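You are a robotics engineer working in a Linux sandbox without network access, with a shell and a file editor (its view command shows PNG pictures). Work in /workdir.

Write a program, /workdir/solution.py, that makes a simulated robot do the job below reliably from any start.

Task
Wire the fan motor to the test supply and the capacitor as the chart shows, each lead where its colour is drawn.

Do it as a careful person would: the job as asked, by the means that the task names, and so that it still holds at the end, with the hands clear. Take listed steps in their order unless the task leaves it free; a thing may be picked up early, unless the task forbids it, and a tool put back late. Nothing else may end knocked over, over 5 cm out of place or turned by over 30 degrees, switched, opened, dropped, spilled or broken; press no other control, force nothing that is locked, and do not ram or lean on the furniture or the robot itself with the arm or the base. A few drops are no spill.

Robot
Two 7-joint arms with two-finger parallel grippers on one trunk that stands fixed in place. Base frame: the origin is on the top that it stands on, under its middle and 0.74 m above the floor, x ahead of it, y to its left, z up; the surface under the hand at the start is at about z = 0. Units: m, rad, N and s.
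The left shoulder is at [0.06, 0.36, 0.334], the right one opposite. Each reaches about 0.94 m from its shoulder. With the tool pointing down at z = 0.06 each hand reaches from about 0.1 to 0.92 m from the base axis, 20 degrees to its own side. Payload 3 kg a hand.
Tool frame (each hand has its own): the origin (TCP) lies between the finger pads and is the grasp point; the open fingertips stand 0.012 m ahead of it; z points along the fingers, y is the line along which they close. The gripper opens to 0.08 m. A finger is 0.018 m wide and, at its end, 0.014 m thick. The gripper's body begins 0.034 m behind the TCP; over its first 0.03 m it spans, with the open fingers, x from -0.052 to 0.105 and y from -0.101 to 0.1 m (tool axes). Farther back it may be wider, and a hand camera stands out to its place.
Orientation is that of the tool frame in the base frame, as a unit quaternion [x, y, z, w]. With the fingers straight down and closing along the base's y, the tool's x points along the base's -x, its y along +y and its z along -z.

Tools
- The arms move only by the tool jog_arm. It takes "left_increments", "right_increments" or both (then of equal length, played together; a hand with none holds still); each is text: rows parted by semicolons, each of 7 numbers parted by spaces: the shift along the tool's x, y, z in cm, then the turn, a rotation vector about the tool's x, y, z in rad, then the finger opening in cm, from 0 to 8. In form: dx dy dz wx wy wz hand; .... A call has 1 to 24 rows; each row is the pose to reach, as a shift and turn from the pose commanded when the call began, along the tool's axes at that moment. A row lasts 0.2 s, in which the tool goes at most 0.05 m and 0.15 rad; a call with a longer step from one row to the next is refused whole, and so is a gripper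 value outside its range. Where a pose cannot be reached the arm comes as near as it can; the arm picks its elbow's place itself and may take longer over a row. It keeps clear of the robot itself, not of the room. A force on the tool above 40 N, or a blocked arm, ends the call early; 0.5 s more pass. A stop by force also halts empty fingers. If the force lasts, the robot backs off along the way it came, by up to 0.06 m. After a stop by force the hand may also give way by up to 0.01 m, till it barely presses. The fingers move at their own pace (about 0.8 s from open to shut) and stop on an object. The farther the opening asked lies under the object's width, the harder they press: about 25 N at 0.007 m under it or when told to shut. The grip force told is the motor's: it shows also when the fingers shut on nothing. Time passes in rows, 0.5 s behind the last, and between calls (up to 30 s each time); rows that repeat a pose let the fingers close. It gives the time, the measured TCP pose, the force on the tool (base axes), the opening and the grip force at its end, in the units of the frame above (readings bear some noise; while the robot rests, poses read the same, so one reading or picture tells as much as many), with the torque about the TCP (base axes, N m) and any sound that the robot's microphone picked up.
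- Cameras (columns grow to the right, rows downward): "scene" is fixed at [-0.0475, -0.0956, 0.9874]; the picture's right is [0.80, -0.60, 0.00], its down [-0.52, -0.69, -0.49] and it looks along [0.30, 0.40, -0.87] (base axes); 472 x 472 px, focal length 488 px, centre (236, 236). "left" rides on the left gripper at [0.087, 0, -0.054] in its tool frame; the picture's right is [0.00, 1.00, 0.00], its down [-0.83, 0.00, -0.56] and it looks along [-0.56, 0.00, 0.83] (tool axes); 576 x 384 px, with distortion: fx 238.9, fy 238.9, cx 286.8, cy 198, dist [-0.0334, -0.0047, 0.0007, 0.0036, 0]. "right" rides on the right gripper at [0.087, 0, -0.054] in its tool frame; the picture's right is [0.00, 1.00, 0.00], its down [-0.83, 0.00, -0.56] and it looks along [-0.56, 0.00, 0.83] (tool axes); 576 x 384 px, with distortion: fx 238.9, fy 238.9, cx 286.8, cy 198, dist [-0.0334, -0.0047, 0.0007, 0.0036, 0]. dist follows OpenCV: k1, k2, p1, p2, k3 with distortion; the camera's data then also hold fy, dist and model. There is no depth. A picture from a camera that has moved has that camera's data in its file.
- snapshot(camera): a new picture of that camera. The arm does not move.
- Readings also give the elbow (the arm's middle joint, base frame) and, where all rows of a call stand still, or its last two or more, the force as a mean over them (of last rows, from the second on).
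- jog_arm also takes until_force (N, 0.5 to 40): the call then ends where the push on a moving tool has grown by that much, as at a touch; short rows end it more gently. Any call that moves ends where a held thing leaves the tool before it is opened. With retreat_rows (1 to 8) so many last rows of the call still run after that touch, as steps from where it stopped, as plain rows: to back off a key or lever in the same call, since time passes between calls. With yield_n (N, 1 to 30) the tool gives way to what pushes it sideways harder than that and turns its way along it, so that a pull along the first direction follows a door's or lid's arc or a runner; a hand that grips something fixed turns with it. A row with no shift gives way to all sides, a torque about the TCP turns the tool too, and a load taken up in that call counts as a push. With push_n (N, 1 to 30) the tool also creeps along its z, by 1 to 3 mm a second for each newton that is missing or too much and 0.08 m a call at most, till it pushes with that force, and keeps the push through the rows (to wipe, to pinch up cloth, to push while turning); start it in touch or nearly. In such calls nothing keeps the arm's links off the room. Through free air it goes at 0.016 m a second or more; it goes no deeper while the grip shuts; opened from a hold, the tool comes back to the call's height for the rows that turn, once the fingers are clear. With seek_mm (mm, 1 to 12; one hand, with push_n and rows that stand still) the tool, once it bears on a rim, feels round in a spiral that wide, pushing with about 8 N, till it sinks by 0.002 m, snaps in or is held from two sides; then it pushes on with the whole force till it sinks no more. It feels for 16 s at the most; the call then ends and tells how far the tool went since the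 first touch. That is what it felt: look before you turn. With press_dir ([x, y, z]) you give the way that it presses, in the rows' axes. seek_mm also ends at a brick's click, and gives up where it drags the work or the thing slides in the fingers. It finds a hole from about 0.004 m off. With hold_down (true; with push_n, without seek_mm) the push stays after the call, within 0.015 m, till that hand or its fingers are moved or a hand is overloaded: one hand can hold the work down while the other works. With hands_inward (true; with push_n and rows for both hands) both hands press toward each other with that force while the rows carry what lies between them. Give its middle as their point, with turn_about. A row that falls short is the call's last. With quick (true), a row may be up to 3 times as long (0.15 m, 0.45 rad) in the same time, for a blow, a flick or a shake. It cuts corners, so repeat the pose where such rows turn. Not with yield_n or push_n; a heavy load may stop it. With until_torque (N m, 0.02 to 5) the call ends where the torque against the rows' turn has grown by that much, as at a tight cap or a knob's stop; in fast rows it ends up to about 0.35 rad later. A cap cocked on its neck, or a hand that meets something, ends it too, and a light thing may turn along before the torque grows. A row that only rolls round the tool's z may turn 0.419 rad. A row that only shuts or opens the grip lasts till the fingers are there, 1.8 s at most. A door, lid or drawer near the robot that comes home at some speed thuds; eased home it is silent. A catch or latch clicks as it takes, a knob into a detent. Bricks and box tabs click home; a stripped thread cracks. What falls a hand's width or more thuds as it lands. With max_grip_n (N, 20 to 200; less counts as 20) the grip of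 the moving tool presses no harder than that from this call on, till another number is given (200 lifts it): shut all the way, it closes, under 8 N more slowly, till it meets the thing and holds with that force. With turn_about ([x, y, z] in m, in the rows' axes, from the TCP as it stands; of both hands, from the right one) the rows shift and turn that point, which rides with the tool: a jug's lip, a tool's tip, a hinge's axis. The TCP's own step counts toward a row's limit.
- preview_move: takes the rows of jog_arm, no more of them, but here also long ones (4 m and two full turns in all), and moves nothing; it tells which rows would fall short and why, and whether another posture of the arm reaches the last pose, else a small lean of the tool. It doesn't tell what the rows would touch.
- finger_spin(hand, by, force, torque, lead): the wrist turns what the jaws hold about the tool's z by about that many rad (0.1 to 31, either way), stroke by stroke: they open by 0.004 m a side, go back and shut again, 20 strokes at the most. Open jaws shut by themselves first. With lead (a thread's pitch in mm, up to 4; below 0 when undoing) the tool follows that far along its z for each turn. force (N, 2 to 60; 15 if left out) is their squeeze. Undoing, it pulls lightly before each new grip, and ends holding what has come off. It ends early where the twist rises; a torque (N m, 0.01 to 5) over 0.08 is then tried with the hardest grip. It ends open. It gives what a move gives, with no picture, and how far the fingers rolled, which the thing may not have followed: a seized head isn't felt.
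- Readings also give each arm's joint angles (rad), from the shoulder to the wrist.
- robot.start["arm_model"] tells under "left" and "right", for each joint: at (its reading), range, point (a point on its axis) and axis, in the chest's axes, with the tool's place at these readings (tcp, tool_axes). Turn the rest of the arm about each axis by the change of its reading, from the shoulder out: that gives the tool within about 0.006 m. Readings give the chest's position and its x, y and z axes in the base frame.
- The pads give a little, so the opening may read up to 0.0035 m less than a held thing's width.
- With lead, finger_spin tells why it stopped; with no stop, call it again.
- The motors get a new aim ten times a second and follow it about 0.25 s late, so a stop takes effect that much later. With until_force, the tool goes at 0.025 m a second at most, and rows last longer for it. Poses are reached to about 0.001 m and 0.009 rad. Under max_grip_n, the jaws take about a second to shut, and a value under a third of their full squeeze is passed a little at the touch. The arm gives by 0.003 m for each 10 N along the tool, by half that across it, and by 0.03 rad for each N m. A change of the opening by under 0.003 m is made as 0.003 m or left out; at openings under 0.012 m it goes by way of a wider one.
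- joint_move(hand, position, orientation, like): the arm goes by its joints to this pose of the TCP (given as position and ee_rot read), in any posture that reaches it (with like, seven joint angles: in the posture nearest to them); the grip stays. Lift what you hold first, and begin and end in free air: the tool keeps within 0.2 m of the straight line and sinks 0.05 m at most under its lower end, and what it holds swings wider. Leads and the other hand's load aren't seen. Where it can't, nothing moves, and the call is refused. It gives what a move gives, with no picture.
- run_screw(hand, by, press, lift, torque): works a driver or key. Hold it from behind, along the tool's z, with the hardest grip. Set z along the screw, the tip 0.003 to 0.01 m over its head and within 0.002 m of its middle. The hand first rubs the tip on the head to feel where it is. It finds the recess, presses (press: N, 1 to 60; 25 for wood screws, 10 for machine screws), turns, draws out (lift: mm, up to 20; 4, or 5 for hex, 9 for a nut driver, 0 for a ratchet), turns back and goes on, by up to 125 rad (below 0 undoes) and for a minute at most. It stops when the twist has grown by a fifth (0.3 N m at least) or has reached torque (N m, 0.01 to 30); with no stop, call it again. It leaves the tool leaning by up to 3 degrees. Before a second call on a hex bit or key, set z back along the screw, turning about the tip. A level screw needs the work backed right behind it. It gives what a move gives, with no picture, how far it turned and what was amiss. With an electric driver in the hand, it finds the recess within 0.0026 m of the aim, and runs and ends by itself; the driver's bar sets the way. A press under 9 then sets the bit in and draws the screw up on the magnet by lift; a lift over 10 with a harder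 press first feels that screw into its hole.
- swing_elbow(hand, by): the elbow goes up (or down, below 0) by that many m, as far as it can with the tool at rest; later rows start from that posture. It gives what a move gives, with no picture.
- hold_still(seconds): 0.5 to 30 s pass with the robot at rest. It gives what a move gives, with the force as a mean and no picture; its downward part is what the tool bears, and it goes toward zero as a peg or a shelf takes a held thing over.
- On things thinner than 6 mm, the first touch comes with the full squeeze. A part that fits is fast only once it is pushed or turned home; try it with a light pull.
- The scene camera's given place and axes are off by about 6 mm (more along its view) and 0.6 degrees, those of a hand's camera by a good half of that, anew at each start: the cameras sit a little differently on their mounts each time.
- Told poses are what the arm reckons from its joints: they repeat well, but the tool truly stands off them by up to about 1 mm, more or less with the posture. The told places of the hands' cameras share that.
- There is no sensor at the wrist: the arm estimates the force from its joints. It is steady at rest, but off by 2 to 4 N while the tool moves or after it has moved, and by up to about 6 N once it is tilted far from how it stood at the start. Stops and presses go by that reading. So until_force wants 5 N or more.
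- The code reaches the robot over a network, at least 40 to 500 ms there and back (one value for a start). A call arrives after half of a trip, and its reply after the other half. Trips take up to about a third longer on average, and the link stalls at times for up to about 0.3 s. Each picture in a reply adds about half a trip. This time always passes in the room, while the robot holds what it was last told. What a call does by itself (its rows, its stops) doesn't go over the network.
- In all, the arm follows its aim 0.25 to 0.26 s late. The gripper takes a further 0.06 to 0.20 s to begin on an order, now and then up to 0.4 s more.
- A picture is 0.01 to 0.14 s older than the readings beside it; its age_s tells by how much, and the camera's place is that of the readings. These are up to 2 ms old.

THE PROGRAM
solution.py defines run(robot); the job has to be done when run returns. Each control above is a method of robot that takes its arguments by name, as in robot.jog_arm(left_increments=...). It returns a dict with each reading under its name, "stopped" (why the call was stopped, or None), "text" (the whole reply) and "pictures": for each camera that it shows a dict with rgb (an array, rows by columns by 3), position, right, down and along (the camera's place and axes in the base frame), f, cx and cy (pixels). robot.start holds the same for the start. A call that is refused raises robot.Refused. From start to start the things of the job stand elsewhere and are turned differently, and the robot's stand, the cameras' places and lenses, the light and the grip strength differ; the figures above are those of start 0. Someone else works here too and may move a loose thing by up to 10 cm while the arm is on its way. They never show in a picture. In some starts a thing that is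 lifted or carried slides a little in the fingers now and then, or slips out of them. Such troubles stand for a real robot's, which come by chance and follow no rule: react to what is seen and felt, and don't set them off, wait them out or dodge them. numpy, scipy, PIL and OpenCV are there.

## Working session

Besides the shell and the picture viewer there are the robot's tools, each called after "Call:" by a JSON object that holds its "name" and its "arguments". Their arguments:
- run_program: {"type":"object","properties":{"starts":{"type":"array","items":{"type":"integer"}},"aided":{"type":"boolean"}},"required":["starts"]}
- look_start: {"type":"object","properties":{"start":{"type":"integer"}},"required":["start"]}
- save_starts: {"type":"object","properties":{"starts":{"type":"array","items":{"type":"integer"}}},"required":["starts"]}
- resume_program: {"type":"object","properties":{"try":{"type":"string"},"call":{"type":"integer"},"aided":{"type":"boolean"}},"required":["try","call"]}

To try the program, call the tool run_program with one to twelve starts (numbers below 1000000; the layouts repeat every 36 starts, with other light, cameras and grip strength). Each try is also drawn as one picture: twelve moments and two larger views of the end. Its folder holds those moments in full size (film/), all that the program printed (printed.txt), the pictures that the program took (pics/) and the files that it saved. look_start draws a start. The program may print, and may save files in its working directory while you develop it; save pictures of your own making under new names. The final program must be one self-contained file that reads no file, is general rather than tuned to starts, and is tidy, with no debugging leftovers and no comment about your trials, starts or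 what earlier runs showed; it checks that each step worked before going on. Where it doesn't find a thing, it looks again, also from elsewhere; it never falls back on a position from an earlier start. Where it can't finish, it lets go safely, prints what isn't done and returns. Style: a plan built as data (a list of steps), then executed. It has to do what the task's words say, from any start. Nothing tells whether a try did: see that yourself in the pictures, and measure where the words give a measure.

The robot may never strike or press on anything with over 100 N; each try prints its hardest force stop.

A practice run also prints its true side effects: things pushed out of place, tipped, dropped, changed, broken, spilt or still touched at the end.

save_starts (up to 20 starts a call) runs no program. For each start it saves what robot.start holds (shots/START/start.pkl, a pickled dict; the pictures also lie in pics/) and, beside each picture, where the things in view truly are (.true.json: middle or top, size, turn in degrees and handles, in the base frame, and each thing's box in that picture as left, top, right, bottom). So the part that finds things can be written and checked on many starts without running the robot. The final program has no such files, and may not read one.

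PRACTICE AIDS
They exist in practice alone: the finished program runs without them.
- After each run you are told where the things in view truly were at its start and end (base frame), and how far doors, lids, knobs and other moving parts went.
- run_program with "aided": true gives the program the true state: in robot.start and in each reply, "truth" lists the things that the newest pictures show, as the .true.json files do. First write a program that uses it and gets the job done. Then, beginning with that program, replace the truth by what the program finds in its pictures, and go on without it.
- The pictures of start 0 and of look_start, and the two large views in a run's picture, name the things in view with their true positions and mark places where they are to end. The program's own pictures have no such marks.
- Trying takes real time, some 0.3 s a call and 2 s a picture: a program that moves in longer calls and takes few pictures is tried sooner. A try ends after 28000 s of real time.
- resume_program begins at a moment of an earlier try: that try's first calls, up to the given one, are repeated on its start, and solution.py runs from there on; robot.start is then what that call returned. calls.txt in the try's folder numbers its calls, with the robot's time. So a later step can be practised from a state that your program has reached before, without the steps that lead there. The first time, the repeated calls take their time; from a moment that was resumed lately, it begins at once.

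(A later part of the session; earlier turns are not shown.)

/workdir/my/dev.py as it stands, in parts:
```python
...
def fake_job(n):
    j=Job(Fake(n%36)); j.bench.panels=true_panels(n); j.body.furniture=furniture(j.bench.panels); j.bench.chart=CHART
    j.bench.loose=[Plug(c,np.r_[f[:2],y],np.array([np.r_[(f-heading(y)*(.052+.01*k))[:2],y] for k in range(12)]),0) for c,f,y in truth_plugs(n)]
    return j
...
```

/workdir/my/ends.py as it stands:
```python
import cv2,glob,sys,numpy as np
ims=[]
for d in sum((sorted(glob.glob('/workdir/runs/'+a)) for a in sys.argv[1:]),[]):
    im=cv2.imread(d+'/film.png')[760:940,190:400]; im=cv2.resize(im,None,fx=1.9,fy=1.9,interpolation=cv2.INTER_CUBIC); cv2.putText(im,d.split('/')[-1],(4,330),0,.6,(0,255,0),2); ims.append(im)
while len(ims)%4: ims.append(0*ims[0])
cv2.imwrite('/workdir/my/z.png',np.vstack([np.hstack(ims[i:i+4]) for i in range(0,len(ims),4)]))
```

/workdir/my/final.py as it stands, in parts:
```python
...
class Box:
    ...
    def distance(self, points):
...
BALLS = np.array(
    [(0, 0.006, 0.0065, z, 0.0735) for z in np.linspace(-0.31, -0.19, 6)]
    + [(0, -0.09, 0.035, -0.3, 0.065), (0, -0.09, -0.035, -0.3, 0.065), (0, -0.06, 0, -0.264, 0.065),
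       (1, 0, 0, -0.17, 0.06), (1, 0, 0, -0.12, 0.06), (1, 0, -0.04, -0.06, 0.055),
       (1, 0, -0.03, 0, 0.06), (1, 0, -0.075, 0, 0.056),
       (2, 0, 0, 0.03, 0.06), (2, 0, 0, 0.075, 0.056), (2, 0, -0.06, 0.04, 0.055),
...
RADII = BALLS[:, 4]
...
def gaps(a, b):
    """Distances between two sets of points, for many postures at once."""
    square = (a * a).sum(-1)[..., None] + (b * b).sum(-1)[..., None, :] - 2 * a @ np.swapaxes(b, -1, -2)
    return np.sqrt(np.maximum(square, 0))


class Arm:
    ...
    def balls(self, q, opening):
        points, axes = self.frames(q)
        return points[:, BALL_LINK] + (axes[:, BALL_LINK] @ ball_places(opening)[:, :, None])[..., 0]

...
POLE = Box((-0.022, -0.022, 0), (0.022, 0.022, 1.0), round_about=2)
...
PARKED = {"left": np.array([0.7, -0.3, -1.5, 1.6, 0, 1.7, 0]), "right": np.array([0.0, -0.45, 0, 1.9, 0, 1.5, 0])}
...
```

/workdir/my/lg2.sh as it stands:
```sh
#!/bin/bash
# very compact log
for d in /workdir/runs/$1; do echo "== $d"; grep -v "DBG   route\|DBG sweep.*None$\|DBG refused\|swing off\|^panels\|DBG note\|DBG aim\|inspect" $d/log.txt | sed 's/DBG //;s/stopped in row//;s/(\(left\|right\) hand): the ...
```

```bash
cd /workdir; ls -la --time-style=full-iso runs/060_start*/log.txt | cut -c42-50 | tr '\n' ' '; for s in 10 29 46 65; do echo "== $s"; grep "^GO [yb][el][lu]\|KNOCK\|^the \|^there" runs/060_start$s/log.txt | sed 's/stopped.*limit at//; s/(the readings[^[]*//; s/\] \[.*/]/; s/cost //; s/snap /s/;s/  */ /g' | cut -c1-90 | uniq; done
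```

```text
 21:00:47  20:53:56  20:53:50  20:51:05  20:54:23  20:47:11 == 10
GO yellow(0.153,0.225,74) r0/20 -> (0.320,0.135,90) 4.9 t 110 s8
GO yellow(0.334,0.140,56) l1/20/-15/16 skew -> socket 8.8 t 214 s11
GO yellow(0.062,0.205,-111) r1/-15 skew -> (0.145,0.173,-105) 9.1 t 399 s13
the right arm did not keep to its way
GO yellow(0.062,0.205,-111) r0/-40 skew -> (0.145,0.173,-105) 10.5 t 442 s13
GO yellow(0.150,0.186,-78) r1/-15 -> (0.122,0.175,-105) 4.2 t 501 s15
GO yellow(0.129,0.187,-76) r1/6/48/11 skew -> socket 23.6 t 532 s17
GO blue(0.250,0.141,93) l1/4/-12/11 skew -> socket 14.2 t 628 s19
DBG KNOCK 61 N [0.1952, 0.482, 0.0511]
GO blue(0.098,0.174,-110) r1/0/40/24 -> socket 9.0 t 827 s21
== 29
GO yellow(0.043,0.244,85) r0/20 skew -> (0.345,0.135,90) 10.9 t 126 s8
GO yellow(0.351,0.140,69) l1/20/-15/16 -> socket 7.3 t 226 s11
GO yellow(0.082,0.201,-102) r1/-15 skew -> (0.145,0.173,-105) 6.8 t 395 s13
GO yellow(0.150,0.184,-92) r1/10/44/2 skew -> socket 19.5 t 433 s15
GO blue(0.257,0.180,93) l0/20 -> (0.295,0.135,90) 2.2 t 497 s17
GO blue(0.297,0.138,84) l1/4/-12/11 -> socket 10.1 t 564 s20
GO blue(0.106,0.169,-104) r1/0/40/24 -> socket 8.3 t 714 s22
== 46
GO yellow(0.152,0.225,75) r0/20 -> (0.320,0.135,90) 4.8 t 89 s8
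GO yellow(0.333,0.135,56) l1/20/-15/16 skew -> socket 9.0 t 181 s11
GO yellow(0.076,0.203,-103) r1/-15 -> (0.145,0.172,-105) 7.6 t 348 s13
the right arm found no way
GO yellow(0.076,0.203,-103) r1/-15 skew -> (0.145,0.172,-105) 8.7 t 381 s13
GO yellow(0.151,0.183,-84) r1/10/44/2 skew -> socket 18.9 t 419 s15
GO blue(0.249,0.142,95) l1/6/-12/8 skew -> socket 14.2 t 491 s17
DBG KNOCK 50 N [0.1971, 0.4815, 0.052]
GO blue(0.086,0.188,-106) r1/0 -> (0.123,0.134,-105) 9.8 t 690 s19
GO blue(0.126,0.137,-98) r1/6/40/20 -> socket 7.4 t 728 s21
== 65
GO yellow(0.046,0.244,83) r0/20 skew -> (0.345,0.135,90) 10.7 t 103 s8
GO yellow(0.358,0.143,67) l1/20/-15/16 -> socket 7.1 t 208 s11
there is no way to take the yellow lead to FEED
GO blue(0.259,0.181,93) l1/8/-8/5 skew -> socket 24.6 t 388 s16
GO blue(0.083,0.187,-105) r1/-15 skew -> (0.123,0.134,-105) 9.4 t 557 s18
GO blue(0.128,0.148,-97) r1/6/40/20 -> socket 7.1 t 596 s20
```

```bash
cd /workdir; for s in 27 63; do echo "== $s"; grep "^GO [yb][el][lu]\|KNOCK\|^the \|^there" runs/060_start$s/log.txt | sed 's/stopped.*limit at//; s/(the readings[^[]*//; s/\] \[.*/]/; s/cost //; s/snap /s/;s/  */ /g' | cut -c1-90 | uniq; done; grep -B7 -m1 "did not keep" runs/060_start63/log.txt | sed 's/  */ /g' | cut -c1-230; python my/ends.py "060_start*" >/dev/null
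```

```text
== 27
GO yellow(0.106,0.212,55) r0/0 skew -> (0.170,0.135,60) 8.6 t 103 s7
GO yellow(0.189,0.143,42) l1/20/-15/16 -> socket 13.9 t 193 s10
GO yellow(0.078,0.199,-102) r1/-15 -> (0.145,0.173,-105) 6.9 t 361 s12
GO yellow(0.150,0.178,-91) r1/10/44/2 -> socket 17.6 t 408 s14
the right arm did not keep to its way
GO yellow(0.150,0.178,-91) r1/10/44/2 skew -> socket 22.8 t 452 s14
the right arm did not keep to its way
GO yellow(0.150,0.178,-91) r1/10/44/2 -> socket 29.5 t 464 s14
the right arm did not keep to its way
GO yellow(0.150,0.178,-91) r1/10/44/2 skew -> socket 34.8 t 474 s14
GO blue(0.355,0.173,80) l1/8/-12/5 -> socket 11.0 t 564 s16
DBG KNOCK 49 N [0.1984, 0.482, 0.0514]
GO blue(0.074,0.184,-108) r1/-15 skew -> (0.123,0.134,-105) 9.8 t 769 s18
GO blue(0.126,0.137,-95) r1/6/40/20 -> socket 7.4 t 813 s20
== 63
GO yellow(0.106,0.210,54) r0/0 skew -> (0.170,0.110,60) 8.7 t 94 s7
GO yellow(0.200,0.128,38) l1/20/-15/16 skew -> socket 11.2 t 177 s10
GO yellow(0.077,0.197,-101) r1/-15 -> (0.145,0.173,-105) 6.1 t 334 s12
GO yellow(0.150,0.179,-92) r1/10/44/2 -> socket 17.0 t 381 s14
the right arm did not keep to its way
GO yellow(0.150,0.179,-92) r1/10/44/2 skew -> socket 22.5 t 402 s14
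the right arm did not keep to its way
GO yellow(0.150,0.179,-92) r1/10/44/2 -> socket 28.9 t 418 s14
the right arm did not keep to its way
GO yellow(0.150,0.179,-92) r1/10/44/2 skew -> socket 34.4 t 431 s14
the right arm did not keep to its way
GO yellow(0.150,0.179,-92) r1/10/44/2 -> socket 40.9 t 437 s14
the right arm did not keep to its way
GO yellow(0.150,0.179,-92) r1/10/44/2 skew -> socket 46.4 t 446 s14
the right arm did not keep to its way
GO yellow(0.150,0.179,-92) r1/10/44/2 -> socket 52.9 t 455 s14
GO blue(0.354,0.174,79) l1/8/-12/5 -> socket 10.8 t 540 s16
DBG KNOCK 40 N [0.1987, 0.4815, 0.051]
GO blue(0.087,0.177,-103) r1/0/40/24 -> socket 11.3 t 816 s18
DBG KNOCK 43 N [0.1845, 0.7172, 0.054]
DBG sweep False 3 0.19 [-0.05 -0.29 0. 0.04 0.25 0.18 -0.05] [0.147 0.188 0.244] None
DBG refused right [-0.29, -1.33, 1.34, 2.17, 1.32, 1.38, -0.58] [-0.34, -1.61, 1.34, 2.2, 1.56, 1.56, -0.63] [0.01, 0.131] it found no way there; nothing moved
DBG sweep False 1 0.31 [-0.06 -0.37 0.04 0.06 0.34 0.21 -0.08] [0.147 0.188 0.244] None
DBG refused right [-0.28, -1.25, 1.31, 2.14, 1.23, 1.35, -0.55] [-0.34, -1.61, 1.34, 2.2, 1.56, 1.56, -0.63] [0.016, 0.131] it found no way there; nothing moved
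DBG sweep False 1 0.37 [-0.07 -0.45 0.07 0.08 0.43 0.24 -0.11] [0.147 0.188 0.244] None
DBG refused right [-0.27, -1.17, 1.28, 2.12, 1.13, 1.32, -0.52] [-0.34, -1.61, 1.34, 2.2, 1.56, 1.56, -0.63] [0.016, 0.131] it found no way there; nothing moved
DBG refused right [-0.34, -1.61, 1.34, 2.2, 1.56, 1.56, -0.63] [-0.34, -1.61, 1.34, 2.2, 1.56, 1.56, -0.63] [0.018, 0.131] it found no way there; nothing moved
the right arm did not keep to its way
```

View /workdir/my/z.png

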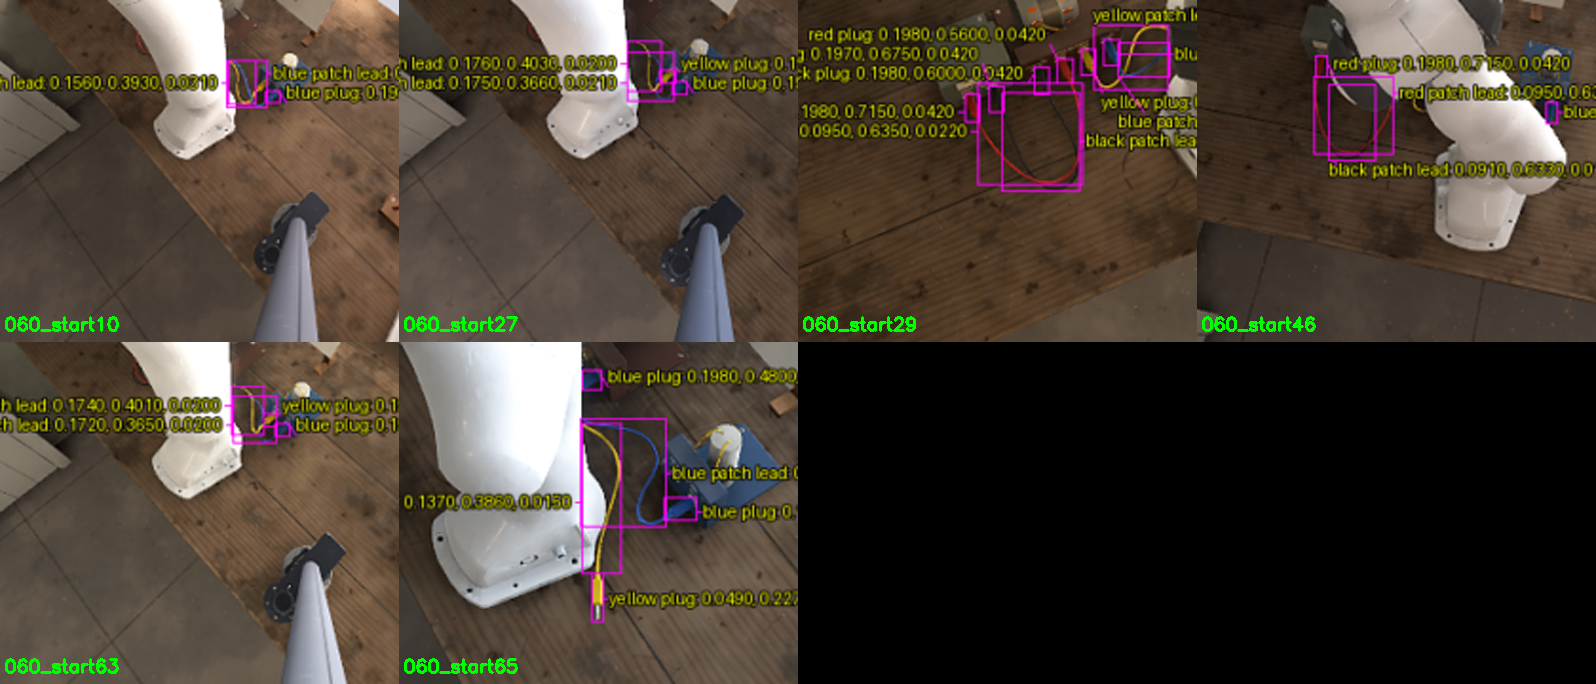

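```bash
cd /workdir; export OMP_NUM_THREADS=1; my/lg2.sh "060_start*" 90 | grep -E "^GO (blue.*l1/[468]/-|yellow.*r1/(6|8|10|12)/4.*before)" | sed 's/^GO \([a-z]\)[a-z]*([^)]*)/\1/; s/S cost[^|]*| grip[^|]*|//; s/F \[[^]]*\]//; s/|p15.*//; s/passed its limit at//; s/(the readings[^|]*//; s/  */ /g' | cut -c1-520; cat my/q2.py | head -30
python - <<'EOF'
exec(open('/workdir/my/t30.py').read().split("def one")[0]); P=builtins.print
body=fake_job(27).body; q=np.array([-0.34,-1.61,1.34,2.2,1.56,1.56,-0.63]); B=body.arms['right'].balls(q,.018)[0]; L=body.arms['left'].balls(PARKED['left'],.08)[0]
G=gaps(B,L)-RADII[:,None]-RADII; i,k=np.unravel_index(G.argmin(),G.shape); P(G.min().round(3),BALLS[i],B[i].round(3),BALLS[k],L[k].round(3)); d=POLE.distance(B)-RADII; P('pole',d.min().round(3),BALLS[d.argmin()],B[d.argmin()].round(3))
EOF
grep -h "refused right" runs/060_start{10,27}/log.txt | awk '{print $11,$12,$13,$14,$15,$16,$17}' | sort | uniq -c | sort -rn | head -3; grep -h noway runs/060_start46/log.txt
```

```text
y r1/6/48/11 skew before [-4. -0.3 -0.3] |p12 [ 7.5 -0.6 0.5] [-2 -3 0] sunk11.7 |pR [-3. -0.8 0.4] [-1 0 -1] |p28 [-2.2 -1.2 0.5] [-28 -1 0] |p28 [-2.2 -1.2 0.5] [-28 -1 0] |pS8 [-1. -0.9 0.3] [2 0 0] |pR [-7.9 -1.1 0. ] [ 0 -1 1] |p30 [-1.1 -0.6 0.2] SNAP[-30 3 0] 
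b l1/4/-12/11 skew before [-2. -1. -0.1] |KNOCK 3 61 N |p12 [ 6.4 -0.2 0.7] [-3 0 4] sunk6.3 |pR [-3.1 -0.1 -0. ] [ 1 -1 1] |p28 [ 2.4 -0.1 -0.2] SNAP[-29 3 2] 
y r1/10/44/2 skew before [-0.1 -0.2 -1.6] w 0.0118 |p12 [3.8 0.6 0. ] [2 1 1] sunk4.2 |pR [-5.8 0.3 -0.2] [3 1 2] |p28 [0.6 0.3 0.4] [-28 0 0] |p28 [2.3 0.2 0.3] SNAP[-25 2 2] 
b l1/8/-12/5 before [-1.2 -0.8 0.3] |KNOCK 3 49 N |p12 [ 5.5 -0.1 0.3] [-3 -2 -1] sunk0.4 |pR [-4.9 -0.1 0.4] [ 0 -1 2] |p28 [ 3. -0.1 0.6] SNAP[-30 3 1] 
y r1/10/44/2 skew before [ 0.3 -0.1 -0.5] |p12 [3.9 0.6 0.6] [ 0 -2 1] sunk9.7 |pR [-6.3 0.7 0.3] [ 1 -2 0] |p28 [0.4 0.5 0.9] SNAP[-29 -1 -1] 
b l1/4/-12/11 before [-1.4 0. 0.8] |p12 [ 7.8 -0.2 0.6] [-6 0 10] sunk8.1 |pR [-3.3 -0.4 -0.2] [1 0 3] |p28 [ 0.9 -0.4 -0.6] SNAP[-29 3 2] 
y r1/10/44/2 skew before [-0.6 0.1 0.3] |p12 [ 5.1 0.4 -0.3] [-2 -1 0] sunk5.2 |pR [-4.9 0.2 -0.5] [-1 0 0] |p28 [-1.4 0.2 0. ] [-27 -2 1] |p28 [-1.4 0.2 0. ] [-29 -2 1] |pS8 [2.8 0.4 0. ] SNAP[-2 -1 0] 
b l1/6/-12/8 skew before [-2.7 0.8 0. ] |KNOCK 3 50 N |p12 [ 7. -0. 0.5] [-5 4 1] sunk5.4 |pR [-3.9 -0. -0.4] [-1 2 -2] |p28 [-2.2 -0.4 -0.6] [-29 5 -1] |p28 [-2. -0.5 -0.6] [-28 4 -1] |pS8 [-1. -0.2 -0.6] [-2 3 0] |pR [-6.2 -0. -0.8] [ 0 3 -1] |p30 [-0.6 -0.5 -1.8] SNAP[-29 4 -2] 
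y r1/10/44/2 before [ 1.8 -1. 1. ] tilt 87 w 0.0119 |p12 [-1.4 -0.4 1. ] [-1 1 1] sunk6.5 |p14 [-1.2 -0.5 1.1] [-14 -4 4] |p14 [3. 0.5 0.3] [-13 -8 6] |pR [-1.1 1.7 -1.4] [-1 -2 -1] |p28 [ 0.9 1.8 -1. ] [-28 -4 -1] |p28 [ 3.8 2.1 -1.4] SNAP[-28 -1 -1] 
b l1/8/-12/5 before [-1.3 0.7 0.1] |KNOCK 3 40 N |p12 [ 4.7 -0.3 0.1] [0 0 2] sunk0.1 |pR [-5.5 -0.3 0.2] [ 1 -1 2] |p28 [ 1.8 -0.4 0.2] SNAP[-26 2 0] 
b l1/8/-8/5 skew before [-4.4 -0.9 0.5] w 0.0118 |p12 [ 4.2 -0.7 -0.6] [ 1 -1 2] sunk2.4 |pR [-5.4 -0.4 -0.6] [2 0 0] |p28 [ 4. -0.4 -0.1] SNAP[-27 1 0] 
exec(open('/workdir/my/q0.py').read())
R0=pickle.load(open('/workdir/my/q1.pkl','rb')); pan=true_panels(27); j=fake_job(27); j.bench.loose=[]; j.bench.set_clutter()
END='-2.1,2,7/360,5,46 -2.1,2,4.4/360,5,46 0,2,4.2/360,0,46'
def clear(fr,hold):
    ps=[grasp(between(a,b,s),hold) for a,b in zip(fr,fr[1:]) for s in np.linspace(0,1,6)]
    own,room=j.body.tool_clearance(ps,.013); return ' '.join('%.0f/%.0f'%(a*1e3,b*1e3) for a,b in zip(own.reshape(-1,6).min(1),room.reshape(-1,6).min(1)))
def one(a):
    v,r=a; p,A=r.pose(1); r2=drive(r,1,[(p+.025*EZ,turn(2,yawof(A)))]+F(v+' '+END,pan[2])); return foot(r2),r2.pts()
if __name__=='__main__':
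    V=sys.argv[1:]; items=[]
    with Pool(2) as p:
        for i,v in enumerate(V):
            out=p.map(one,[(v,r) for r in R0]); P(i,v,'|',clear(F(v+' '+END,pan[2])[:-2],Hold(1,np.radians(11),.012,.004)),'|',*['%.0f'%o[0] for o in out])
            items+=[(f'{i} {o[0]:.0f}',[o[1],r.pts()]) for o,r in zip(out,R0)]
    plot3(items,27)
0.038 [ 8.    -0.011  0.091 -0.06   0.009] [0.06  0.217 0.303] [2.    0.    0.    0.075 0.056] [0.012 0.303 0.334]
pole 0.042 [6.    0.    0.    0.    0.048] [0.052 0.099 0.429]
      4 [0.1, -0.83, 1.17, 1.72, -0.18, 0.96, -0.09]
      3 [0.09, -0.85, 1.17, 1.72, -0.15, 0.96, -0.1]
      2 [0.1, -0.84, 1.17, 1.73, -0.18, 0.96, -0.09]
DBG noway right [1.361, -0.539, 0.899, 1.761, -0.517, 1.504, 0.883] [-0.268, -1.406, 1.807, 2.166, 1.736, 1.076, -0.684] 0.0182
```

```bash
cd /workdir && ls && ls src bak my runs | head -250 && wc -l src/*.py
```

```text
bak
my
pics
runs
shots
solution.py
src
start0
bak:
final_039.py
sol_043.py
sol_044.py
src_020
src_036
src_037
src_039
src_042
src_043
src_044
src_049
src_050
src_054
src_054b
src_054c
src_055
src_056
src_057
src_060

my:
a.txt
b.txt
build.py
chk.py
debug.py
det.py
det2.py
det_a.pkl
det_b.pkl
det_c.pkl
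det_d.pkl
dev.py
e_drift.py
e_guard.py
e_guard2.py
e_guard3.py
e_head.py
e_look.py
e_tilt.py
e_watch.py
ends.py
exp.py
exp2.py
exp3.py
fake.py
feas.py
feas2.py
final.py
guard.pkl
guard3.pkl
guard4.pkl
kin.py
lg.sh
lg2.sh
m.py
meas.py
mm.py
mont.py
off.py
oracle.pkl
p265.pkl
p280.pkl
p295.pkl
p3.pkl
p4.pkl
pa.pkl
pb.pkl
pp.py
pushes.py
q0.py
q1.pkl
q1.py
q2.py
q3.py
q4.py
q5.py
r1.py
r10.py
r11.pkl
r11.py
r12.py
r13.py
r14.py
r15.py
r16.py
r17.py
r18.py
r19.py
r2.py
r20.py
r21.py
r3.py
r4.py
r5.py
r6.py
r7.py
r8.py
r9.py
rod.py
scene0.png
scene1.png
scene2.png
scene3.png
sn.py
sol_dev.py
sub.py
survey.py
t.py
t1.py
t10.py
t11.py
t12.py
t13.py
t14.py
t15.py
t16.py
t17.py
t18.py
t19.py
t2.py
t20.py
t21.py
t22.py
t23.py
t3.py
t30.py
t31.py
t32.py
t33.py
t34.py
t35.py
t36.py
t37.py
t38.py
t4.py
t40.py
t41.py
t42.py
t43.py
t44.py
t45.py
t46.py
t47.py
t48.py
t49.py
t5.py
t50.py
t51.py
t52.py
t53.py
t54.py
t55.py
t56.py
t57.py
t58.py
t59.py
t6.py
t60.py
t61.py
t62.py
t63.py
t64.py
t65.py
t7.py
t70.py
t71.py
t72.py
t73.py
t74.py
t75.py
t76.py
t8.py
t80.py
t81.py
t82.py
t83.py
t84.py
t85.py
t9.py
top.py
top2.py
tr.py
tri.py
tuck.npy
tuck.pkl
tuck2.pkl
tuck265.pkl
tuck280.pkl
tuck295.pkl
tuck3.pkl
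tuck4.pkl
wall_patch.py
why.py
z.png
z1.png
zoom.py
zz.py

runs:
002_start1
004_start0
005_start13
005_start29
006_start27
006_start29
007_start0
007_start1
007_start10
007_start11
007_start2
007_start3
007_start4
007_start5
007_start6
007_start7
007_start8
007_start9
008_start5
009_start5
010_start5
011_start5
012_start5
013_start5
014_start3
015_start16
015_start5
016_start16
017_start16
018_start16
019_start5
020_start0
020_start13
021_start0
022_start19
022_start5
022_start8
023_start5
024_start19
025_start19
026_start19
027_start5
028_start5
029_start5
030_start5
031_start5
032_start5
033_start5
034_start5
  261 src/bench.py
  236 src/core.py
  156 src/leads.py
  340 src/motion.py
  118 src/panels.py
  311 src/plan.py
  347 src/task.py
  107 src/vision.py
 1876 total
```

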